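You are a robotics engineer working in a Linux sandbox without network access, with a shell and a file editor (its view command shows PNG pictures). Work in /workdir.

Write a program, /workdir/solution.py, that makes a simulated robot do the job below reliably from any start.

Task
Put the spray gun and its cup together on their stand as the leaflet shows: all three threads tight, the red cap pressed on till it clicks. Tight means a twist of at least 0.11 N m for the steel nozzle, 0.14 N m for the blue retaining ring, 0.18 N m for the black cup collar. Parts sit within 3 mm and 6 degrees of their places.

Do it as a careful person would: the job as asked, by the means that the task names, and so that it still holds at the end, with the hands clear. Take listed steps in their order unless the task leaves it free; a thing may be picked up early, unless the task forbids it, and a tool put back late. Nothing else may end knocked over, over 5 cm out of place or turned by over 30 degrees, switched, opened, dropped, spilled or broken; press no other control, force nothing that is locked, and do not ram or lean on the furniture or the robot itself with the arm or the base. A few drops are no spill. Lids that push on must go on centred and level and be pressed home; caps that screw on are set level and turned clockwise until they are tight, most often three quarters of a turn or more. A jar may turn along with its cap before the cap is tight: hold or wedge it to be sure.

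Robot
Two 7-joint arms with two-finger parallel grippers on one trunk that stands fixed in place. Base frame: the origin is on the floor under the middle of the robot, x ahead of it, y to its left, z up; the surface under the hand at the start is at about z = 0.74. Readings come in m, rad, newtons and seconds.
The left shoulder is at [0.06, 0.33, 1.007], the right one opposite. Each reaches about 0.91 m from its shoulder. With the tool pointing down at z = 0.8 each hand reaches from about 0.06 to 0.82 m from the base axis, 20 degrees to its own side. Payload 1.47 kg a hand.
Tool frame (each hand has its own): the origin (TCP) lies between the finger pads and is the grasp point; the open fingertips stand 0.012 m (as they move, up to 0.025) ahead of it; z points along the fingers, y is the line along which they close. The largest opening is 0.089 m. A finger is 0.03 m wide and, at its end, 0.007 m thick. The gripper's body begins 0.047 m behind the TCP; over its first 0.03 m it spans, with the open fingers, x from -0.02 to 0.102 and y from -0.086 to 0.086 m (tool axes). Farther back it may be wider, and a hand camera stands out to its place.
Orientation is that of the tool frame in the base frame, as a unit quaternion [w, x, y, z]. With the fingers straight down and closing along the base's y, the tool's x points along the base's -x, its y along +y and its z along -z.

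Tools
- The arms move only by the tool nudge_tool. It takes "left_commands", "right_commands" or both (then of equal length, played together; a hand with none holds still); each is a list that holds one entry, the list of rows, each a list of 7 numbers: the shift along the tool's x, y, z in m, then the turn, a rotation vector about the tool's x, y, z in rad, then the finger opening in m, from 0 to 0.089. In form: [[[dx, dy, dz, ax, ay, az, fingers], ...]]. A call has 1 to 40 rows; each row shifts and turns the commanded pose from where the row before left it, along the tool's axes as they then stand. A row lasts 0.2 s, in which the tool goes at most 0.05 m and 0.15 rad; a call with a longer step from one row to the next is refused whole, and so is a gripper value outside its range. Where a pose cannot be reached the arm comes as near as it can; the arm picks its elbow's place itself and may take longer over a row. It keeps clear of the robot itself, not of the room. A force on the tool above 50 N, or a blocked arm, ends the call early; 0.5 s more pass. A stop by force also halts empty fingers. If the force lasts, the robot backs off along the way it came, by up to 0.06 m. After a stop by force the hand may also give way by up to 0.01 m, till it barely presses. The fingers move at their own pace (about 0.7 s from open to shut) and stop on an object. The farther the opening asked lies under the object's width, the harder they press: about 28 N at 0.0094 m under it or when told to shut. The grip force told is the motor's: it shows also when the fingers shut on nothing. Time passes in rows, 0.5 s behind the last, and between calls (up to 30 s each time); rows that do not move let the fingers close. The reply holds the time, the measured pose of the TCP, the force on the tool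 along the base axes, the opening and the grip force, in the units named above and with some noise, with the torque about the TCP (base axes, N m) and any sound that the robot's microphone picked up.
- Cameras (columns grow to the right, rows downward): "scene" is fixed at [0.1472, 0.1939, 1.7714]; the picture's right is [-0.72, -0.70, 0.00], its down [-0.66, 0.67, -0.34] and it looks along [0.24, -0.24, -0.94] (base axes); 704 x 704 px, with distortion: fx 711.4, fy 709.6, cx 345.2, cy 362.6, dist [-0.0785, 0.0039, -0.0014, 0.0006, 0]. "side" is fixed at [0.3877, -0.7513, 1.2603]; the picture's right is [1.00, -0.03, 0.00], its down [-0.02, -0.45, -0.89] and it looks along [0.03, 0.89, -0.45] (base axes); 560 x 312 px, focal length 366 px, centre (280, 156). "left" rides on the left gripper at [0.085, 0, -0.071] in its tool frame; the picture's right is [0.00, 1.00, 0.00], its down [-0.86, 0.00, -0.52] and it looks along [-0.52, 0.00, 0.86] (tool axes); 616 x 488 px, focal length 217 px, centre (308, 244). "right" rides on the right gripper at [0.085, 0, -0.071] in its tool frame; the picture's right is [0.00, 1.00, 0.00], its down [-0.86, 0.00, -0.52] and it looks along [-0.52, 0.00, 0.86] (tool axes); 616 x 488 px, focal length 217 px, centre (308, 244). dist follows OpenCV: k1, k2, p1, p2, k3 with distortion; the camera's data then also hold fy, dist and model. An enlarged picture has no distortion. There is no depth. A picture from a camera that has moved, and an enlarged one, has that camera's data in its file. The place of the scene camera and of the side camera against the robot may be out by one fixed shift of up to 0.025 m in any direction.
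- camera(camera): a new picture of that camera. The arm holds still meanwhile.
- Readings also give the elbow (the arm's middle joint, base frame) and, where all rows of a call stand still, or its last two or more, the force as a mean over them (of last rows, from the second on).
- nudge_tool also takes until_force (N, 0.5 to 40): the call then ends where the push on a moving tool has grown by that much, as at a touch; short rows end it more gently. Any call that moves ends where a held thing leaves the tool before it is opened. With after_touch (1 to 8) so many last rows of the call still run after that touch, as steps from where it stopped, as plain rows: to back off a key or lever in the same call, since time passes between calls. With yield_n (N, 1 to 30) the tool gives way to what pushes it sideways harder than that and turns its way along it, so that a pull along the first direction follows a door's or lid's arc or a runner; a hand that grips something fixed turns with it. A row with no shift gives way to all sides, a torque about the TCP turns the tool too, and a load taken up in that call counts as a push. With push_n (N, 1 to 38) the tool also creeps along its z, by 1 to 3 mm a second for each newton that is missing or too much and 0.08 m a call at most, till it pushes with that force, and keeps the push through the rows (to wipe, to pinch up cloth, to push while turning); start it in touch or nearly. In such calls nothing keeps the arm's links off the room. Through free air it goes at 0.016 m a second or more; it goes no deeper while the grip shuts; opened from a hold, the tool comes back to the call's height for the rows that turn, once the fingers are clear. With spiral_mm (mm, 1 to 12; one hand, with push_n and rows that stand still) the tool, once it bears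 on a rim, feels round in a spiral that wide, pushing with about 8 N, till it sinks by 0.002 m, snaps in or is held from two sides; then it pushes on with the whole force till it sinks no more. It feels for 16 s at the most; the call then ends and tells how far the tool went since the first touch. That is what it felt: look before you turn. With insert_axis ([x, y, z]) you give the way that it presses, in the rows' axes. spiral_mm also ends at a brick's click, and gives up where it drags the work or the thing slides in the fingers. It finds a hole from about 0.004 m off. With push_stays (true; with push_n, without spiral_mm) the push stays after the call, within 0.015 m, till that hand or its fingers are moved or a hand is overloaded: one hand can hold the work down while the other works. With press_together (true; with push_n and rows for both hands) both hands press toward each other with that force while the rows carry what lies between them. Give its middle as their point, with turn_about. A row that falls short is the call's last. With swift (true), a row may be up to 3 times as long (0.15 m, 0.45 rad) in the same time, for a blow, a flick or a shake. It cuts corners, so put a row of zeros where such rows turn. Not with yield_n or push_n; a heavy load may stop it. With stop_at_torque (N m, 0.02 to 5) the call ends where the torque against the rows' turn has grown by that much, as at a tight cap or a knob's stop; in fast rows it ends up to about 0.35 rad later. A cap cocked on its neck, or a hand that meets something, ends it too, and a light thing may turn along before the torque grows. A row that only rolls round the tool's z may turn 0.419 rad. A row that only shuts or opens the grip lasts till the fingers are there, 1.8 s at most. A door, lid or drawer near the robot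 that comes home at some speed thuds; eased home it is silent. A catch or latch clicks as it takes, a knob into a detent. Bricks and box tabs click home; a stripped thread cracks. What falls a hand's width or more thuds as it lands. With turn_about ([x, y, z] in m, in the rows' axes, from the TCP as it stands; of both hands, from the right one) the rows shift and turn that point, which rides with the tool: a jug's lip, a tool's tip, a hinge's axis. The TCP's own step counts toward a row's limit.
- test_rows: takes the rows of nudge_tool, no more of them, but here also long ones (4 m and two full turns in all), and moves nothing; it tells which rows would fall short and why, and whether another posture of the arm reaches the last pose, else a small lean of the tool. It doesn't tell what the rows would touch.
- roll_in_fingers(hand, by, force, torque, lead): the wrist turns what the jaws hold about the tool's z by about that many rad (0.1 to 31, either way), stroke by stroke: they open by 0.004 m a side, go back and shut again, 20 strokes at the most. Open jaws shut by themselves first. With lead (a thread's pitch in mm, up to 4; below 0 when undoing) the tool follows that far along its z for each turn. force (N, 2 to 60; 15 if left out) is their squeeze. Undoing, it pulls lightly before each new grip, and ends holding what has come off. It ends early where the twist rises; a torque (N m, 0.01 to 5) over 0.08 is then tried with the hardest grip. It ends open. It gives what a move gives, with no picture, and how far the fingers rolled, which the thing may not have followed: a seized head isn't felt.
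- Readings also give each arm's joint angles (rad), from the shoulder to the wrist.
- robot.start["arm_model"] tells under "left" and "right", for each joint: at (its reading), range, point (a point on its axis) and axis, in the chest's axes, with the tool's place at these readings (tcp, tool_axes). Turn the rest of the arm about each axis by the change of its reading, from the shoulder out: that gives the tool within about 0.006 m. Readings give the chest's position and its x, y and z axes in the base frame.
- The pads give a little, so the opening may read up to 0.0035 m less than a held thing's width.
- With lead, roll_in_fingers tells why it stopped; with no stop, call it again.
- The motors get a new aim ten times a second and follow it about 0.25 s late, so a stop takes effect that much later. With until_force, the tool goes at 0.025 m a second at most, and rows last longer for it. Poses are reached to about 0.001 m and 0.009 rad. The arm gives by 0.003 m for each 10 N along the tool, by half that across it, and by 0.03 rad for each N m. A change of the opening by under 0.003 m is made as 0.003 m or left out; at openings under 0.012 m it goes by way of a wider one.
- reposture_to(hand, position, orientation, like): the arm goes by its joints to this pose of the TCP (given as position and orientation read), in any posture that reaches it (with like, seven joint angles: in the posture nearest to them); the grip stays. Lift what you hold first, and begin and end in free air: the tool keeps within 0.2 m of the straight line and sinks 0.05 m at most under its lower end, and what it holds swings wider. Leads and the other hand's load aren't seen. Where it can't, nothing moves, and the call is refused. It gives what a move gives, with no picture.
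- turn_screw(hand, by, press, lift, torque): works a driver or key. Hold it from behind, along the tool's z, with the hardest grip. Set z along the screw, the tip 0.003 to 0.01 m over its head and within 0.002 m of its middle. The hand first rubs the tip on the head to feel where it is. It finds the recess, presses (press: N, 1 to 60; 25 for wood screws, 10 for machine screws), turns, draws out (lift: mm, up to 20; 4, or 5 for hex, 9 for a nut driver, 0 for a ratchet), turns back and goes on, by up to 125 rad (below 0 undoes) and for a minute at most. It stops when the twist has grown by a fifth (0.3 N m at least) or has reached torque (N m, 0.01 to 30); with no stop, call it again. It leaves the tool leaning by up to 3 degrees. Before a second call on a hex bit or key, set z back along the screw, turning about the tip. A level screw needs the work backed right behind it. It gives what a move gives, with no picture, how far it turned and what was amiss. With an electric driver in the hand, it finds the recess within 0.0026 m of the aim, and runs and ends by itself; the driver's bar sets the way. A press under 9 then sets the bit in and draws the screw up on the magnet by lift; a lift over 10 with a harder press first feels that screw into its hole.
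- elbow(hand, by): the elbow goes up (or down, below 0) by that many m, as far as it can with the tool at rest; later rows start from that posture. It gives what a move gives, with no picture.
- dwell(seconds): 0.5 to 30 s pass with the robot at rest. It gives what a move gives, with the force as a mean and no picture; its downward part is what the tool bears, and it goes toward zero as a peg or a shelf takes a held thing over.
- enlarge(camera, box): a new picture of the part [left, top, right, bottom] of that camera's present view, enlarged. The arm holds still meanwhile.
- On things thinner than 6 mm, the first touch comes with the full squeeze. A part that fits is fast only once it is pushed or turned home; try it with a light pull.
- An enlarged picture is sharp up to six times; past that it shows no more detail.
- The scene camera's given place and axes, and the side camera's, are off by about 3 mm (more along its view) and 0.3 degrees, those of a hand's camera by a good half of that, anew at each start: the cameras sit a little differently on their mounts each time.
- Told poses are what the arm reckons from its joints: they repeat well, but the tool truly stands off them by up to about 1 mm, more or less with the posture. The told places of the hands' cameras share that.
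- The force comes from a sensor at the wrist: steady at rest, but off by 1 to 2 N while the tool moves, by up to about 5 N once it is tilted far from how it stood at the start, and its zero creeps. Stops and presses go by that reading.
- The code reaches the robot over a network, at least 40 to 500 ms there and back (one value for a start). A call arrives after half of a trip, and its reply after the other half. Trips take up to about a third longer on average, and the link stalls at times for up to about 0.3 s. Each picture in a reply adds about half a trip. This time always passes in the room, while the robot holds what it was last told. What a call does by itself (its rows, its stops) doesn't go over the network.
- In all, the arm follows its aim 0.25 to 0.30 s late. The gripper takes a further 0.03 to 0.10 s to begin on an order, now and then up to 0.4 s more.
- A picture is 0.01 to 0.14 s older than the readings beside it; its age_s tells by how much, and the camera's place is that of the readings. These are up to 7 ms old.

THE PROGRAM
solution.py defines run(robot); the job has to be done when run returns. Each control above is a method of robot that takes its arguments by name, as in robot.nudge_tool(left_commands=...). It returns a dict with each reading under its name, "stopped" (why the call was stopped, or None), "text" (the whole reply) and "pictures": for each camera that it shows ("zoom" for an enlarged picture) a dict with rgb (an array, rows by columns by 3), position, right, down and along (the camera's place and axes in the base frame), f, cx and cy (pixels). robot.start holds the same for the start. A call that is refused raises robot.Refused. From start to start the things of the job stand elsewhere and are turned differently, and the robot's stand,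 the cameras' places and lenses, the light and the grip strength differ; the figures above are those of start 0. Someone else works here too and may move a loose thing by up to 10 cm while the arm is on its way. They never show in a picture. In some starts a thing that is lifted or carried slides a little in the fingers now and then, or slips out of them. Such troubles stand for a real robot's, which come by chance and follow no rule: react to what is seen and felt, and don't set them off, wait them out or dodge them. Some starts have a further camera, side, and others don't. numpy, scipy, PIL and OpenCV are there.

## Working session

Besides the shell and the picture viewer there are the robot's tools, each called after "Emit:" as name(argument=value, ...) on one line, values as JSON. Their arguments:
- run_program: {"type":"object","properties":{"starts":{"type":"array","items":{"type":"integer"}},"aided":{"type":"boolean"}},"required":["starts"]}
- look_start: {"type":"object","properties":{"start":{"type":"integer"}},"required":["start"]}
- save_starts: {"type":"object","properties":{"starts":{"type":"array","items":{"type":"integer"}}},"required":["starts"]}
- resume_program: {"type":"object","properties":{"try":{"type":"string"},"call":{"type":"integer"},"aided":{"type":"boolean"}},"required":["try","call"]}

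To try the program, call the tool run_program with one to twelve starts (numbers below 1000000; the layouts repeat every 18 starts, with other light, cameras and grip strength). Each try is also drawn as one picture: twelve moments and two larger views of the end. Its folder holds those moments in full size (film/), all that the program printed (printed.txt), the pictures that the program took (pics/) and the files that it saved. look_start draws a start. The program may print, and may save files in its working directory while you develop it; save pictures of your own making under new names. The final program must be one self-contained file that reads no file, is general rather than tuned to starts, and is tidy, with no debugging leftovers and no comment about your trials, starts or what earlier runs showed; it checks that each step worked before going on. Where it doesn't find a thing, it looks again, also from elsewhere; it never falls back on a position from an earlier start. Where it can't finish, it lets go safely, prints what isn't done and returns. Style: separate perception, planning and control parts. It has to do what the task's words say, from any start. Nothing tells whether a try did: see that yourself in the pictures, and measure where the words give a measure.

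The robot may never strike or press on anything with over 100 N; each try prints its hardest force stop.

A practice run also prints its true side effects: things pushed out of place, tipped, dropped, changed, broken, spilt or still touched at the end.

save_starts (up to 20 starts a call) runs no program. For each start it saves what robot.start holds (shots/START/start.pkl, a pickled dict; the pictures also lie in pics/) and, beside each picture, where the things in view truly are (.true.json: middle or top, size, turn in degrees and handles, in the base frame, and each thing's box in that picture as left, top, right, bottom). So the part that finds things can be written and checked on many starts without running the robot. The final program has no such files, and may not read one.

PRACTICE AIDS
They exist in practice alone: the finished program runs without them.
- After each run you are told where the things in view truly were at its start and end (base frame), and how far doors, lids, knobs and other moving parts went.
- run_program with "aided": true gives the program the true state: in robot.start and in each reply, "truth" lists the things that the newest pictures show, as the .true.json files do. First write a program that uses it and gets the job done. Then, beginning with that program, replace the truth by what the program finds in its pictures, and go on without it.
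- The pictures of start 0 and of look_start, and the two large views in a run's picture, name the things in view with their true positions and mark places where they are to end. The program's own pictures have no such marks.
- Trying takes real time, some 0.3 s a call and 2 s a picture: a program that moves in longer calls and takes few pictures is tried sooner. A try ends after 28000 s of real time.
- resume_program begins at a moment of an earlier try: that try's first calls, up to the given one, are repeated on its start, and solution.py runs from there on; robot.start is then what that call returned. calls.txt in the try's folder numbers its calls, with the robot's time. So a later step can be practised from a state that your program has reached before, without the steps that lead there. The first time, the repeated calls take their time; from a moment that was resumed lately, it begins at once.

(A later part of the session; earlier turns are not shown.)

```bash
cd /workdir && ls && wc -l src/*.py *.py
```

```text
__pycache__
blob.py
build.sh
devlib.py
devlog.py
devsave.py
dv.py
ex1.py
ex2.py
ex3.py
ex4.py
ex5.py
ex6.py
ex7.py
lg.sh
mkresume.py
mont.py
pics
rect.py
runs
shapes0.py
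shapes1.py
shapes2.py
shots
solution.py
src
start0
t1.py
t10.py
t11.py
t2.py
t3.py
t4.py
t5.py
t6.py
t7.py
t8.py
t9.py
truth.py
   177 src/a_geometry.py
    88 src/b_parts.py
   166 src/c_fitting.py
   216 src/d_survey.py
    60 src/e_bench.py
    71 src/g_reach.py
   111 src/h_grasp.py
   132 src/k_arm.py
   116 src/m_job.py
     2 blob.py
    43 devlib.py
    59 devlog.py
     5 devsave.py
    29 dv.py
    53 ex1.py
    37 ex2.py
    16 ex3.py
    32 ex4.py
    10 ex5.py
    61 ex6.py
    24 ex7.py
     4 mkresume.py
    13 mont.py
    21 rect.py
    17 shapes0.py
    17 shapes1.py
    10 shapes2.py
  1257 solution.py
    17 t1.py
    10 t10.py
    22 t11.py
    22 t2.py
    34 t3.py
    40 t4.py
    14 t5.py
    36 t6.py
    19 t7.py
    20 t8.py
    22 t9.py
    13 truth.py
  3116 total
```

```bash
cd /workdir && cat src/a_geometry.py src/b_parts.py
```

```text
"""Assemble the spray gun and its cup on their stand, in the leaflet's order."""

from dataclasses import dataclass

import cv2
import numpy as np
from scipy.optimize import least_squares
from scipy.spatial import cKDTree
from scipy.spatial.transform import Rotation

# =============================================================================
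# Geometry
# =============================================================================

MM = 0.001
UP = np.array([0.0, 0.0, 1.0])
TOOL_DOWN = np.diag([-1.0, 1.0, -1.0])


def turn(vector):
    """Rotation matrix of a rotation vector."""
    return Rotation.from_rotvec(vector).as_matrix()


def turn_vector(matrix):
    return Rotation.from_matrix(matrix).as_rotvec()


def norm(vectors):
    return np.linalg.norm(vectors, axis=-1)


def unit(vectors):
    return vectors / np.maximum(norm(vectors), 1e-12)[..., None]


def heading(angle):
    return np.array([np.cos(angle), np.sin(angle), 0.0])


def wrap(angle, period=2 * np.pi):
    return (angle + period / 2) % period - period / 2


class Pose:
    """A frame: its origin and its axes (as columns) in a parent frame."""

    def __init__(self, origin, axes=None):
        self.origin = np.array(origin, float)
        self.axes = np.eye(3) if axes is None else np.array(axes, float)

    def outward(self, points):
        return np.asarray(points) @ self.axes.T + self.origin

    def inward(self, points):
        return (np.asarray(points) - self.origin) @ self.axes

    def __mul__(self, other):
        return Pose(self.outward(other.origin), self.axes @ other.axes)

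    def inverse(self):
        return Pose(-self.origin @ self.axes, self.axes.T)

    def shifted(self, shift):
        return Pose(self.origin + shift, self.axes)

    def at_height(self, z):
        return Pose([self.origin[0], self.origin[1], z], self.axes)

    @property
    def tilt(self):
        """Angle between the frame's z axis and the vertical line."""
        return float(np.arccos(min(1.0, abs(self.axes[2, 2]))))


class Shape:
    """A solid of revolution, given by its closed (radius, height) outline in mm."""

    CELL = 0.1 * MM

    def __init__(self, outline):
        self.outline = np.array(outline, float) * MM
        self.radius, self.height = self.outline.max(axis=0)
        self.low = self.outline[:, 1].min()
        cells = np.round((self.outline - [0, self.low]) / self.CELL).astype(np.int32)
        section = np.zeros((cells[:, 1].max() + 3, cells[:, 0].max() + 3), np.uint8)
        cv2.fillPoly(section, [cells], 1)
        self.section = cv2.erode(section, np.ones((3, 3), np.uint8)).astype(bool)

    def inner_points(self, count):
        """Points that are spread evenly through the solid."""
        rows, columns = np.nonzero(self.section)
        volume = np.cumsum(columns + 0.5)
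        chosen = np.searchsorted(volume, (np.arange(count) + 0.5) / count * volume[-1])
        radii, angles = columns[chosen] * self.CELL, np.arange(count) * np.pi * (3 - np.sqrt(5))
        return np.stack([radii * np.cos(angles), radii * np.sin(angles), rows[chosen] * self.CELL + self.low], 1)

    def rims(self, spacing=3 * MM):
        """Points on the circles that the outline's corners sweep."""
        return np.array([r * heading(angle) + z * UP for r, z in self.outline
                         for angle in np.linspace(0, 2 * np.pi, int(2 * np.pi * r / spacing) + 2)])

    def hides(self, points, eye):
        """Which points does the solid hide from the eye? All in the solid's frame."""
        steps = np.arange(0.4 * MM, 2 * self.radius + self.height - self.low, 0.5 * MM)
        along = points[:, None] + unit(eye - points)[:, None] * steps[:, None]
        rows = np.round((along[..., 2] - self.low) / self.CELL).astype(int)
        columns = np.round(norm(along[..., :2]) / self.CELL).astype(int)
        last_row, last_column = np.array(self.section.shape) - 1
        inside = self.section[np.clip(rows, 0, last_row), np.minimum(columns, last_column)]
        return (inside & (rows > 0)).any(axis=1)

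    def edges(self, eye, spacing=MM):
        """Points and directions of the creases and contours that the eye can see."""
        points, directions = [], []
        bearing, distance = np.arctan2(eye[1], eye[0]), max(norm(eye[:2]), 1e-6)
        for (r, z), (next_r, next_z) in zip(self.outline, np.roll(self.outline, -1, axis=0)):
            if r > 0:
                angles = np.linspace(0, 2 * np.pi, max(16, int(2 * np.pi * r / spacing)), endpoint=False)
                c, s = np.cos(angles), np.sin(angles)
                points.append(np.stack([r * c, r * s, np.full_like(c, z)], 1))
                directions.append(np.stack([-s, c, 0 * c], 1))
            if next_z - z > 2 * MM and r > 0:
                cosine = (r + (next_r - r) / (next_z - z) * (eye[2] - z)) / distance
                for angle in bearing + np.arccos(cosine) * np.array([-1, 1]) if abs(cosine) < 1 else []:
                    start, end = r * heading(angle) + z * UP, next_r * heading(angle) + next_z * UP
                    shares = np.linspace(0, 1, max(3, int(norm(end - start) / spacing) + 2))[1:-1, None]
                    points.append(start + shares * (end - start))
                    directions.append(np.tile(unit(end - start), (len(shares), 1)))
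        points, directions = np.concatenate(points), np.concatenate(directions)
        seen = ~self.hides(points, eye)
        return points[seen], directions[seen]


def grid_over(area, step, z):
    """Level grid of points between a low and a high corner."""
    xs, ys = (np.linspace(low, high, round((high - low) / step) + 1) for low, high in np.transpose(area)[:2])
    return np.stack(np.meshgrid(xs, ys, [z], indexing="ij"), -1)[:, :, 0]


def box_points(box):
    """Points all over the top of a box and at its lower corners."""
    top = grid_over(box, 4 * MM, box[1][2])
    return np.concatenate([top.reshape(-1, 3), top[[0, 0, -1, -1], [0, -1, 0, -1]] - UP * (box[1][2] - box[0][2])])


def fingertip_lead(opening):
    """How far the fingertips stand ahead of the TCP; the fingers swing on a linkage."""
    return np.sqrt(0.055 ** 2 - (opening / 2 - 0.0089) ** 2) - 0.030


def hand_boxes(opening):
    """The hand as boxes (low corner, high corner) in the tool frame: fingertips first, the camera last."""
    tip, pad = fingertip_lead(opening), opening / 2
    finger = [((-0.015, pad, tip - 0.011), (0.015, pad + 0.007, tip)),
              ((-0.015, pad, tip - 0.040), (0.015, pad + 0.0135, tip - 0.010)),
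              ((-0.015, pad, tip - 0.056), (0.015, pad + 0.022, tip - 0.040)),
              ((-0.009, pad, tip - 0.095), (0.009, pad + 0.036, tip - 0.052)),
              ((-0.009, pad, tip - 0.095), (0.009, pad + 0.050, tip - 0.060))]
    fingers = [box for low, high in finger
               for box in ((low, high), ((low[0], -high[1], low[2]), (high[0], -low[1], high[2])))]
    body = [((-0.030, -0.055, -0.100), (0.030, 0.055, -0.048)),
            ((-0.038, -0.052, -0.160), (0.038, 0.052, -0.100)),
            ((-0.050, -0.055, -0.230), (0.050, 0.055, -0.160)),
            ((-0.059, -0.020, -0.122), (-0.030, 0.020, -0.081)),
            ((0.030, -0.010, -0.130), (0.080, 0.010, -0.090)),
            ((0.068, -0.021, -0.102), (0.110, 0.021, -0.062))]
    return np.array(fingers + body)


def boxes_hide(boxes, points, eye):
    """Which points do the boxes hide from the eye? All in the boxes' frame."""
    way = (points - eye)[:, None]
    way = np.where(np.abs(way) < 1e-9, 1e-9, way)
    first, second = (boxes[:, 0] - eye) / way, (boxes[:, 1] - eye) / way
    enter, leave = np.minimum(first, second).max(-1), np.maximum(first, second).min(-1)
    return ((enter < leave) & (enter < 1) & (leave > 0)).any(axis=1)


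# =============================================================================
# The things of the job
# =============================================================================

BENCH = 0.740
PLATE = BENCH + 0.008
NECK = BENCH + 0.144
SEAT_FROM_GUN = 0.1045


@dataclass(frozen=True, eq=False)
class Part:
    """A loose part. Lengths are in m; the colour is (brightness, red - green, green - blue) against wood."""

    name: str
    shape: Shape
    colour: tuple
    clarity: float          # share of its outline's edges that a picture usually shows
    width: float            # between the jaws
    tips: float             # height of the fingertips over its foot while it is held
    home: str               # "gun" or "seat"
    rest: float             # height of its foot over that of its home once it is fitted
    entry: float            # height of its foot over that of its home as it starts to go on
    perch: float = 0.0      # height of its foot over the bench where it is kept
    twist: float = 0.0      # torque that makes its thread tight
    slide: float = 0.0      # last part of its way home, where the fingers have no room and it slides by itself


GUN_HEAD = Shape([(0, -30), (16.5, -30), (16.5, -18), (7.5, -18), (7.5, -1.2), (6.5, 0), (5.7, 0),
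                  (4.9, -1.2), (4.9, -28), (0, -28)])
CUP_SEAT = Shape([(26.3, 0), (30.9, 0), (30.9, 12.8), (29.9, 13.8), (27.9, 13.8), (26.3, 12.3)])

HORN_TOP = np.array([(7.1, -3.3, 36.7), (11.6, -3.3, 36.7), (11.6, 3.3, 36.7), (7.1, 3.3, 36.7)]) * MM

# The parts block round the needle's axis, with x towards the gasket: its upper deck, lower deck and rails.
BLOCK_BOXES = np.array([[(-0.070, -0.020, BENCH), (0.020, 0.020, BENCH + 0.016)],
                        [(0.020, -0.020, BENCH), (0.080, 0.020, BENCH + 0.008)],
                        [(0.047, -0.020, BENCH), (0.063, 0.020, BENCH + 0.016)]])

# In the stand's frame, which has the gun on its z axis and x towards the seat; boxes by low and high corner.
STAND_MIDDLE, STAND_HALF_SIZE = 0.011, np.array([0.139, 0.042])
BENCH_TOP = np.array([(-0.318, -0.330), (0.450, 0.226)])
STAND_BOXES = np.array([[(-0.128, -0.042, BENCH), (0.150, 0.042, PLATE)],
                        [(-0.150, -0.010, 0.775), (-0.110, 0.010, 0.815)],
                        [(-0.115, -0.016, PLATE), (-0.075, 0.016, 0.832)],
                        [(-0.080, -0.012, 0.790), (-0.015, 0.012, 0.845)],
                        [(0.015, -0.011, 0.790), (0.042, 0.011, 0.847)],
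                        [(-0.019, -0.019, PLATE), (0.019, 0.019, 0.800)],
                        [(-0.014, -0.014, 0.800), (0.014, 0.014, 0.855)],
                        [(-0.010, 0.010, 0.780), (0.010, 0.030, 0.800)]])

SPRING = Part("needle spring", Shape([(3.2, 0), (4.5, 0), (4.5, 24), (3.2, 24)]),
              (-0.27, -0.07, -0.12), 0.6, 0.009, 0.014, "gun", -0.070, 0.0, slide=0.058)
NEEDLE = Part("paint needle", Shape([(0, 0), (4.5, 0), (4.5, 33), (2, 35), (2, 54), (0.7, 59), (0, 59)]),
              (-0.72, 0.22, 0.64), 0.6, 0.009, 0.022, "gun", -0.046, 0.0, perch=0.006, slide=0.026)
GASKET = Part("white gasket", Shape([(7.9, 0.6), (15, 0.6), (15, 2.4), (7.9, 2.4)]),
              (0.42, -0.13, -0.20), 0.95, 0.030, -0.002, "gun", -0.018, 0.0, perch=0.016, slide=0.0025)
BAFFLE = Part("black baffle ring", Shape([(7.9, 0.7), (15, 0.7), (15, 8.3), (14.3, 9), (7.9, 9)]),
              (-0.63, -0.09, -0.17), 0.87, 0.030, 0.003, "gun", -0.015, 0.0)
NOZZLE = Part("steel nozzle", Shape([(0, 0), (10.5, 0), (10.5, 11), (6, 15), (5.2, 21), (1.2, 24), (0, 24)]),
              (-0.25, -0.08, -0.14), 0.72, 0.021, 0.003, "gun", -0.006, -0.0015, twist=0.11)
AIR_CAP = Part("brass air cap", Shape([(0, 0), (15.4, 0), (15.4, 4), (13.5, 4), (13.5, 24), (11, 28),
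                                       (1.8, 28), (1.8, 22), (0, 22)]),
               (-0.38, 0.12, 0.75), 0.75, 0.027, 0.012, "gun", -0.006, 0.005)
RING = Part("blue retaining ring", Shape([(17.4, 0), (20.5, 0), (21.4, 1), (21.4, 24.2), (20, 26), (14, 26),
                                          (14, 22), (17.4, 22)]),
            (-0.65, -0.58, -0.62), 0.8, 0.043, 0.010, "gun", -0.024, -0.0195, twist=0.14)
CUP = Part("grey outer cup", Shape([(0, 0), (24, 0), (26, 1.7), (26, 64), (23.9, 64), (22.8, 62.8), (22.8, 4.3),
                                    (0, 4.3)]),
           (-0.42, -0.12, -0.17), 0.75, 0.051, 0.040, "seat", 0.0, 0.014)
LINER = Part("white cup liner", Shape([(0, 0), (20, 0), (22.4, 2.8), (22.4, 56), (25.5, 56), (25.5, 58),
                                       (20.7, 58), (19.8, 57), (19.8, 3.4), (0, 3.4)]),
             (0.03, -0.09, -0.14), 0.82, 0.049, 0.050, "seat", 0.008, 0.064, slide=0.008)
STRAINER = Part("green strainer", Shape([(0, 0), (19.2, 0), (19.2, 6), (25.4, 6), (25.4, 8), (18, 8), (18, 12),
                                         (17, 13), (16, 13), (16, 7), (6, 7), (6, 21), (5, 22), (0, 22)]),
                (-0.35, -0.44, 0.06), 0.75, 0.012, 0.014, "seat", 0.060, 0.066)
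LID = Part("yellow cup lid", Shape([(0, 0), (25.4, 0), (25.4, 3), (21.4, 3), (21.4, 18), (8, 24), (8, 36),
                                    (4.3, 36), (4.3, 20), (0, 20)]),
           (-0.18, 0.05, 0.70), 0.85, 0.043, 0.007, "seat", 0.068, 0.073)
COLLAR = Part("black cup collar", Shape([(26.7, 0), (29, 0), (30, 1), (30, 15.5), (22.2, 15.5), (22.2, 13),
                                         (26.7, 13)]),
              (-0.85, -0.08, -0.15), 0.87, 0.060, 0.004, "seat", 0.058, 0.064, twist=0.18)
RED_CAP = Part("red spout cap", Shape([(0, 0), (10.9, 0), (10.9, 14.5), (9.5, 16.5), (0, 16.5)]),
               (-0.44, 0.70, -0.13), 0.82, 0.022, 0.005, "seat", 0.092, 0.104)

LEAFLET_ORDER = (SPRING, NEEDLE, GASKET, BAFFLE, NOZZLE, AIR_CAP, RING, CUP, LINER, STRAINER, LID, COLLAR, RED_CAP)
```

```bash
cd /workdir && cat src/c_fitting.py src/d_survey.py src/e_bench.py
```

```text
# =============================================================================
# Perception: fitting shapes to pictures
# =============================================================================

def sample(image, pixels):
    """Values of an image at (column, row) places; the border is repeated."""
    flat = (pixels.reshape(-1, 2) - 0.5).astype(np.float32)
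    grid = np.resize(flat, (-(-len(flat) // 1024), 1024, 2))
    values = cv2.remap(image, grid, None, cv2.INTER_LINEAR, borderMode=cv2.BORDER_REPLICATE)
    return values.reshape(-1, *image.shape[2:])[:len(flat)].reshape(pixels.shape[:-1] + image.shape[2:])


def camera_axes(picture):
    return Rotation.from_matrix(np.stack([picture["right"], picture["down"], picture["along"]], 1)).as_matrix()


class View:
    """A picture of a hand's camera, with the pose of that hand and its opening."""

    def __init__(self, picture, tool, opening, mount_error):
        self.picture, self.rgb = picture, picture["rgb"]
        self.focal = picture["f"]
        self.centre = np.array([picture["cx"], picture["cy"]])
        self.size = np.array(self.rgb.shape[1::-1])
        self.told = Pose(picture["position"], camera_axes(picture))
        self.tool, self.opening = tool, opening
        self.camera = self.corrected(mount_error)
        self._tensors = {}

    def corrected(self, mount_error):
        """The camera's pose, given its shift and turn on the mount in its own axes."""
        return self.told * Pose(mount_error[:3], turn(mount_error[3:]))

    def project(self, points, camera=None):
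        local = (camera or self.camera).inward(points)
        return self.centre + self.focal * local[..., :2] / np.maximum(local[..., 2:], 1e-3)

    def pixels_per_metre(self, point):
        return self.focal / max(self.camera.inward(point)[2], 1e-3)

    def shows(self, points, margin=0.5 * MM):
        """Which points lie inside the picture and are not hidden by the hand itself?"""
        pixels = self.project(points)
        inside = ((pixels > 3) & (pixels < self.size - 3)).all(axis=-1)
        boxes = hand_boxes(self.opening)[:-2] + np.array([-margin, margin])[:, None]
        return inside & ~boxes_hide(boxes, self.tool.inward(points), self.tool.inward(self.camera.origin))

    def outlines(self, bodies, margin=3):
        """Mask of the picture's pixels that are covered by convex bodies, each given by its points."""
        mask = np.zeros(self.rgb.shape[:2], np.uint8)
        for body in bodies:
            cv2.fillConvexPoly(mask, cv2.convexHull(np.round(self.project(body)).astype(np.int32)), 1)
        return cv2.dilate(mask, np.ones((2 * margin + 1,) * 2, np.uint8)).astype(np.float32)

    def contrast(self, pixels, normals, blur):
        """Squared colour gradient across and along an edge, in units of the picture's grain."""
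        blur = round(blur * 4) / 4
        if blur not in self._tensors:
            image = cv2.GaussianBlur(np.log(self.rgb.astype(np.float32) + 25), (0, 0), blur)
            dx, dy = (cv2.Sobel(image, cv2.CV_32F, *order, scale=blur / 8) for order in ((1, 0), (0, 1)))
            tensor = np.stack([(dx * dx).sum(2), (dx * dy).sum(2), (dy * dy).sum(2)], 2)
            self._tensors[blur] = tensor / (3 * np.median(tensor[..., 0] + tensor[..., 2]) + 0.025 ** 2)
        xx, xy, yy = np.moveaxis(sample(self._tensors[blur], pixels), -1, 0)
        across = np.maximum(xx * normals[..., 0] ** 2 + 2 * xy * normals[..., 0] * normals[..., 1]
                            + yy * normals[..., 1] ** 2, 0)
        return across, xx + yy - across


@dataclass
class Fit:
    pose: Pose
    support: float          # share of the expected edges that the pictures show


def expected_edges(view, shape, pose, others=(), spacing=MM):
    """Edge points of a posed shape (in its own frame) that a view shows, and their normals in it."""
    points, directions = shape.edges(pose.inward(view.camera.origin), spacing)
    world = pose.outward(points)
    seen = view.shows(world)
    for other, other_pose in others:
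        seen &= ~other.hides(other_pose.inward(world), other_pose.inward(view.camera.origin))
    along = unit(view.project(pose.outward(points + 0.1 * MM * directions)) - view.project(world))
    return points[seen], np.stack([-along[seen, 1], along[seen, 0]], 1)


def edge_scores(view, shape, pose, shifts, step, others=()):
    """How well the shape's edges meet edges of the picture, for each shift of its pose."""
    points, normals = expected_edges(view, shape, pose, others, max(2 * step, shape.radius / 8))
    if len(points) < 12:
        return np.zeros(len(shifts))
    blur = np.clip(0.5 * step * view.pixels_per_metre(pose.origin), 1.0, 6.0)
    across, along = view.contrast(view.project(pose.outward(points) + shifts[:, None]), normals, blur)
    return ((across - along) / (across + along + 2 * np.sqrt(across) + 1)).mean(axis=1)


def search(views, shape, pose, reach, others=(), directions=np.eye(3)[:2]):
    """Shift the pose along two directions, by up to reach, to where the edges fit best."""
    while True:
        step = max(reach / 12, 0.25 * MM)
        line = np.arange(-np.ceil(reach / step), np.ceil(reach / step) + 1) * step
        shifts = np.stack(np.meshgrid(line, line), -1).reshape(-1, 2) @ directions
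        scores = sum(edge_scores(view, shape, pose, shifts, step, others) for view in views)
        pose = pose.shifted(shifts[np.argmax(scores)])
        if step < 0.5 * MM:
            return pose
        reach = 2.5 * step


def snap(view, shape, pose, reach, others=()):
    """Find, for each expected edge point, the picture's edge within reach of it."""
    points, normals = expected_edges(view, shape, pose, others)
    if not len(points):
        return points, normals, normals, np.zeros(0)
    reach = max(reach * view.pixels_per_metre(pose.origin), 1.5)
    offsets = np.linspace(-reach, reach, 25)
    pixels = view.project(pose.outward(points))
    across, along = view.contrast(pixels[:, None] + normals[:, None] * offsets[:, None], normals[:, None], 1.25)
    strength = np.sqrt(across)
    inner = strength[:, 1:-1]
    peaks = (inner > strength[:, :-2]) & (inner >= strength[:, 2:]) & (across > 3 * along)[:, 1:-1]
    trust = peaks * inner ** 2 / (inner ** 2 + 1)
    best = np.argmax(trust * np.sqrt(inner) * np.exp(-1.5 * (offsets[1:-1] / reach) ** 2), axis=1)
    rows = np.arange(len(points))
    before, at, after = (strength[rows, best + k] for k in range(3))
    fraction = np.clip(0.5 * (before - after) / np.minimum(before - 2 * at + after, -1e-9), -0.5, 0.5)
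    found = offsets[best + 1] + fraction * (offsets[1] - offsets[0])
    return points, normals, pixels + normals * found[:, None], trust[rows, best]


def edge_misfit(view, matches, pose, camera=None):
    """Weighted distances (in units of 0.15 mm) between expected and found edges."""
    points, normals, found, trust = matches
    gaps = ((view.project(pose.outward(points), camera) - found) * normals).sum(axis=1)
    return np.sqrt(trust) * gaps / max(0.15 * MM * view.pixels_per_metre(pose.origin), 0.5)


def support(views, shape, pose, others=()):
    trust = np.concatenate([snap(view, shape, pose, 0.4 * MM, others)[3] for view in views])
    return float(trust.mean()) if len(trust) >= 20 else 0.0


def refine(views, shape, start, height_slack=0.0, tilt_slack=0.0, others=()):
    """Least-squares pose of a shape; the slacks tell how far its height and tilt may be off."""
    slack = np.array([0.02, 0.02, height_slack, tilt_slack, tilt_slack])
    free = slack > 0

    def posed(values):
        change = np.zeros(6)
        change[:5][free] = values * slack[free]
        return Pose(start.origin + change[:3], turn(change[3:]) @ start.axes)

    def misfit(values):
        pose = posed(values)
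        return np.concatenate([edge_misfit(v, m, pose) for v, m in zip(views, matches)] + [values] * 4)

    values = np.zeros(free.sum())
    for reach in (1.0 * MM, 0.7 * MM, 0.5 * MM, 0.4 * MM):
        matches = [snap(view, shape, posed(values), reach, others) for view in views]
        values = least_squares(misfit, values, loss="cauchy", x_scale="jac", max_nfev=12).x
    return Fit(posed(values), support(views, shape, posed(values), others))


def locate(views, shape, guess, reach, height_slack=0.0, tilt_slack=0.0, others=()):
    return refine(views, shape, search(views, shape, guess, reach, others), height_slack, tilt_slack, others)


# =============================================================================
# Perception: finding the things on the bench
# =============================================================================

BENCH_AREA = np.array([[0.24, -0.42], [0.96, 0.54]])
WOOD = np.array([150.0, 125.0, 95.0])


class Overview(View):
    """Overlapping enlargements from one place, joined and balanced so that the bench has a standard colour."""

    def __init__(self, tiles):
        focal = tiles[0].focal
        corners = np.array([(np.array([0 * t.size, t.size]) - t.centre) * focal / t.focal for t in tiles])
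        centre, size = -corners[:, 0].min(axis=0), np.ptp(corners.reshape(-1, 2), axis=0).astype(int)
        canvas = np.full((size[1], size[0], 3), np.nan, np.float32)
        rays = (np.stack(np.meshgrid(*map(np.arange, size)), -1) + 0.5 - centre) / focal
        for tile in tiles:
            pixels = rays * tile.focal + tile.centre
            covered = ((pixels > 0) & (pixels < tile.size)).all(axis=-1)
            colours, before = sample(tile.rgb.astype(np.float32), pixels[covered]), canvas[covered]
            shared = ~np.isnan(before[:, 0])
            if shared.any():
                colours *= np.median((before[shared] + 1) / (colours[shared] + 1), axis=0)
            canvas[covered] = np.where(shared[:, None], before, colours)
        picture = {**tiles[0].picture, "rgb": np.nan_to_num(canvas), "f": focal, "cx": centre[0], "cy": centre[1]}
        super().__init__(picture, tiles[0].tool, tiles[0].opening, np.zeros(6))
        self.camera = tiles[0].camera
        middle = grid_over(np.array([[0.38, -0.28], [0.68, 0.40]]), 5 * MM, BENCH).reshape(-1, 3)
        self.rgb *= WOOD / np.median(sample(self.rgb, self.project(middle[self.shows(middle)])), axis=0)
        red, green, blue = cv2.split(np.log((cv2.GaussianBlur(self.rgb, (0, 0), 1) + 8) / (WOOD + 8)))
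        self.tints = np.stack([(red + green + blue) / 3, red - green, green - blue], -1).astype(np.float32)

    def tints_at(self, points):
        """Colours against wood at points in space; zero where the picture does not show them."""
        flat = points.reshape(-1, 3)
        return (sample(self.tints, self.project(flat)) * self.shows(flat)[:, None]).reshape(points.shape)

    def colour_misfit(self, part, feet):
        """Squared distance, in tolerances, of the colour found from the part's, if it stood at these feet."""
        found = sample(self.tints, self.project(feet[..., None, :] + part.shape.inner_points(24))).mean(axis=-2)
        tolerance = np.array([0.17, 0.025, 0.03]) + np.array([0.15, 0.15, 0.2]) * np.hypot(*part.colour[1:])
        return (((found - part.colour) / tolerance) ** 2).sum(axis=-1)

    def likely_places(self, part, stand, covered, count=3):
        """Where colour and edges suggest that the part stands, outside the covered pixels; best first."""
        coarse = 3 * MM
        middles = stand.outward(grid_over(BENCH_TOP, coarse, BENCH + part.perch + part.shape.height / 2)).reshape(-1, 3)
        middles = middles[(norm(self.tints_at(middles + [part.shape.radius * 0.6, 0, 0])[:, 1:]) > 0.05)
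                          & (sample(covered, self.project(middles)) < 0.5)]
        feet = middles - UP * part.shape.height / 2
        misfits = self.colour_misfit(part, feet)
        feet, misfits = feet[misfits < 9], misfits[misfits < 9]
        fine = grid_over(np.array([[-1, -1], [1, 1]]) * coarse / 4, coarse / 2, 0).reshape(-1, 3)
        cells = np.floor(feet[:, :2] / 0.06) @ [1, 1000]
        places, scores = [np.zeros((0, 3))], [np.zeros(0)]
        for cell in np.unique(cells):
            middle = feet[cells == cell].mean(axis=0)
            places.append((feet[cells == cell][:, None] + fine).reshape(-1, 3))
            scores.append(edge_scores(self, part.shape, Pose(middle), places[-1] - middle, coarse / 2)
                          - np.repeat(misfits[cells == cell], len(fine)) / 60)
        places, scores, best = np.concatenate(places), np.concatenate(scores), []
        while len(best) < count and len(scores) and scores.max() > 0.05:
            best.append(places[np.argmax(scores)])
            apart = norm(places - best[-1]) > part.shape.radius + 4 * MM
            places, scores = places[apart], scores[apart]
        return best


def find_plate(overviews):
    """The middle and the heading (up to a half turn) of the stand's grey plate."""
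    step = 3 * MM
    points = grid_over(BENCH_AREA, step, PLATE)
    grey = np.mean([np.clip(-view.tints_at(points)[..., 2] / 0.1, 0, 1) for view in overviews], axis=0) ** 2
    offsets = grid_over(np.array([[-55, -55], [55, 55]]) * step, step, 0)
    best = (-np.inf,)
    for angle in np.radians(np.arange(0, 180, 3)):
        outside = (np.abs(offsets @ turn(UP * angle))[..., :2] - STAND_HALF_SIZE).max(axis=-1)
        inner, outer = (outside < 0) & (outside > -0.015), (outside > 0) & (outside < 0.012)
        score = cv2.filter2D(grey, -1, inner / inner.sum() - outer / outer.sum())
        best = max(best, (score.max(), angle, np.argmax(score)))
    return points.reshape(-1, 3)[best[2]], best[1]


def find_stand(overviews):
    """The stand's frame: on the floor under the gun's axis, with x towards the cup's seat."""
    middle, angle = find_plate(overviews)
    fits = []
    for towards_seat in (angle, angle + np.pi):
        guess = Pose(middle - STAND_MIDDLE * heading(towards_seat), turn(UP * towards_seat))
        fits += [locate([view], GUN_HEAD, guess.at_height(NECK), 0.012) for view in overviews]
    best = max(fits, key=lambda fit: fit.support)
    return best.pose.at_height(0) if best.support > 0.5 else None


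def calibrate(views, landmarks):
    """A camera's error on its mount and the places of some landmarks, from views all round them.

    The landmarks are (shape, rough place) pairs of known height; each view comes with its landmark's index.
    Returns None unless the views agree.
    """
    rays = []
    for view, index in views:
        shape, place = landmarks[index]
        fit = locate([view], shape, Pose(place), 0.010)
        if fit.support > 0.35:
            rays.append((view, index, unit(view.camera.inward(fit.pose.origin))))

    def places(values):
        return [place + np.append(shift, 0) for (_, place), shift in zip(landmarks, values[6:].reshape(-1, 2))]

    def misfit(values):
        gaps = [np.cross(ray, view.corrected(values[:6]).inward(places(values)[index])) for view, index, ray in rays]
        return np.concatenate([np.ravel(gaps) / (0.3 * MM), values[:3] / 0.004, values[3:6] / 0.006])

    if min(sum(index == k for _, index, _ in rays) for k in range(len(landmarks))) < 2:
        return None
    result = least_squares(misfit, np.zeros(6 + 2 * len(landmarks)), x_scale=MM, loss="soft_l1")
    agreed = np.median(norm(result.fun[:-6].reshape(-1, 3))) < 2
    return (result.x[:6], places(result.x)) if agreed else None


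def sightings(overviews, part, stand, covered):
    """Poses at which the overviews seem to show a part; a support of 1 stands for a usual, clear sight."""
    def rated(view, pose):
        pose = search([view], part.shape, pose, 2 * MM)
        edges = support([view], part.shape, pose) / part.clarity
        return Fit(pose, max(edges - view.colour_misfit(part, pose.origin) / 50, 0))

    fits = []
    for finder in overviews:
        for place in finder.likely_places(part, stand, covered[finder]):
            if any(norm(fit.pose.origin - place) < 4 * MM for fit in fits):
                continue
            first = rated(finder, Pose(place))
            if first.support < 0.6:
                continue
            ray = first.pose.origin + UP * part.shape.height / 2 - finder.camera.origin
            options = []
            for rise in {0.0, -part.perch, PLATE - BENCH - part.perch}:
                pose = first.pose.shifted(ray * rise / ray[2])
                second = max([rated(view, pose).support for view in overviews if view is not finder], default=0)
                options.append(Fit(pose, 0.7 * first.support + 0.3 * max(second, 0.4) - 0.04 * (rise != 0)))
            fits.append(max(options, key=lambda fit: fit.support))
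    return fits


def find_parts(overviews, parts, stand, bodies):
    """Poses of those parts that the overviews show beside the known bodies; plain ones are sought first."""
    found, bodies = {}, list(bodies)
    for part in sorted(parts, key=lambda part: -np.hypot(*part.colour[1:]) * part.shape.radius):
        covered = {view: view.outlines(bodies, 0) for view in overviews}
        best = max(sightings(overviews, part, stand, covered), key=lambda fit: fit.support, default=None)
        if best and best.support > 0.7:
            found[part] = best.pose
            bodies.append(best.pose.outward(part.shape.rims()))
    return found


def find_sheets(overviews, bodies):
    """Points on whatever is made of paper or card, taken to lean back like the leaflet."""
    step = 6 * MM
    points = grid_over(BENCH_AREA, step, BENCH)
    paper = np.zeros(points.shape[:2], np.uint8)
    for view in overviews:
        bright, red, yellow = np.moveaxis(view.tints_at(points), -1, 0)
        paper |= (bright > -0.1) & (yellow < -0.06) & (red > -0.2) & (sample(view.outlines(bodies), view.project(points)) == 0)
    _, labels, statistics, _ = cv2.connectedComponentsWithStats(paper)
    sheets = []
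    for label in np.flatnonzero(statistics[1:, 2:4].max(axis=1) * step > 0.17) + 1:
        sheet = np.zeros_like(paper)
        cv2.fillConvexPoly(sheet, cv2.convexHull(cv2.findNonZero((labels == label).astype(np.uint8))), 1)
        heights = np.minimum(2 * step * cv2.distanceTransform(sheet, cv2.DIST_L2, 5), 0.26)
        sheets.append((points + UP * heights[..., None])[sheet > 0])
    return sheets


def find_clutter(overviews, stand, bodies):
    """Points on top of the low things that are neither bare bench nor one of the known bodies."""
    points = stand.outward(grid_over(BENCH_TOP, 3 * MM, BENCH + 0.012))
    bare = strange = np.zeros(points.shape[:2], bool)
    for view in overviews:
        odd = norm(view.tints_at(points)[..., 1:]) > 0.08
        bare = bare | (~odd & view.shows(points.reshape(-1, 3)).reshape(odd.shape))
        strange = strange | (odd & (sample(view.outlines(bodies, 5), view.project(points)) == 0))
    solid = cv2.morphologyEx((strange & ~bare).astype(np.uint8), cv2.MORPH_OPEN, np.ones((4, 4), np.uint8))
    return points[solid > 0] + UP * 0.004


def measure_part(views, part, guess, reach, others):
    """The fit of an upright part in close views of it, or None; its height is taken from the parallax."""
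    pose = search(views[-1:], part.shape, guess, reach, others)
    ray = pose.origin + UP * part.shape.height / 2 - views[-1].camera.origin
    heights = {guess.origin[2], BENCH, PLATE, BENCH + part.perch} if len(views) > 1 else {guess.origin[2]}
    fits = [refine(views, part.shape, pose.shifted(ray * (z - pose.origin[2]) / ray[2]), others=others)
            for z in heights]
    best = max(fits, key=lambda fit: fit.support)
    return best if best.support > 0.65 * part.clarity else None


def horn_heading(views, cap):
    """The direction (up to a half turn) in which the air cap's two horns lie."""
    angles = np.radians(np.arange(0, 180, 2))
    scores = np.zeros(len(angles))
    for view in views:
        blur = np.clip(0.4 * MM * view.pixels_per_metre(cap.origin), 1, 4)
        for index, angle in enumerate(angles):
            corners = np.concatenate([Pose(cap.origin, turn(UP * side)).outward(HORN_TOP) for side in (angle, angle + np.pi)])
            starts, ends = corners, np.roll(corners.reshape(2, 4, 3), 1, axis=1).reshape(8, 3)
            points = starts + np.linspace(0.1, 0.9, 7)[:, None, None] * (ends - starts)
            along = unit(view.project(ends) - view.project(starts))
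            across, beside = view.contrast(view.project(points), along[:, ::-1] * [-1, 1], blur)
            scores[index] += ((across - beside) / (across + beside + 2 * np.sqrt(across) + 1)).mean()
    return angles[np.argmax(scores)]


# =============================================================================
# What is known of the bench
# =============================================================================

class Bench:
    """Where the stand, the parts and everything else that may be in the way are."""

    def __init__(self, stand):
        self.stand = stand
        self.loose = {}
        self.fitted = []
        self.block = None
        self.sheets, self.clutter = [], np.zeros((0, 3))

    def home(self, name):
        return self.stand.outward([0, 0, NECK] if name == "gun" else [SEAT_FROM_GUN, 0, PLATE])

    def place_of(self, part):
        return Pose(self.home(part.home) + UP * part.rest)

    def solids(self, without=None):
        """The round things, as (shape, pose) pairs."""
        return ([(GUN_HEAD, Pose(self.home("gun"))), (CUP_SEAT, Pose(self.home("seat")))]
                + [(part.shape, self.place_of(part)) for part in self.fitted if part is not without]
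                + [(part.shape, pose) for part, pose in self.loose.items() if part is not without])

    def solids_near(self, point, without=None, distance=0.09):
        return [(shape, pose) for shape, pose in self.solids(without) if norm((pose.origin - point)[:2]) < distance]

    def bodies(self, without=None):
        """The stand and the parts as convex bodies, the stand's plate first."""
        return ([self.stand.outward(box_points(box)) for box in STAND_BOXES]
                + [pose.outward(shape.rims()) for shape, pose in self.solids(without)])

    def obstacles(self, without=None):
        """Points on top of all that stands on the bench."""
        low = [self.clutter]
        if self.block:
            beside = (np.abs(self.block.inward(self.clutter)[:, :2] - [0.005, 0]) > [0.085, 0.03]).any(axis=1)
            low = [self.clutter[beside]] + [self.block.outward(box_points(box)) for box in BLOCK_BOXES]
        return np.concatenate(self.bodies(without) + self.sheets + low)

    def top_at(self, home):
        """The height of what has been put together at the gun or in the seat."""
        return max(pose.origin[2] + shape.height for shape, pose in self.solids_near(self.home(home), distance=2 * MM))

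    def survey(self, overviews, parts):
        """Find these parts, and all else that stands about, afresh."""
        for part in parts:
            self.loose.pop(part, None)
        printed = [sheet * [1, 1, 0] + UP * BENCH for sheet in find_sheets(overviews, self.bodies())]
        self.loose.update(find_parts(overviews, parts, self.stand, self.bodies()[1:] + printed))
        self.sheets = find_sheets(overviews, self.bodies())
        self.clutter = find_clutter(overviews, self.stand, self.bodies())
        if NEEDLE in self.loose and GASKET in self.loose:
            way = self.loose[GASKET].origin - self.loose[NEEDLE].origin
            if abs(norm(way) - 0.056) < 0.006:
                self.block = Pose(self.loose[NEEDLE].origin * [1, 1, 0], turn(UP * np.arctan2(way[1], way[0])))
```

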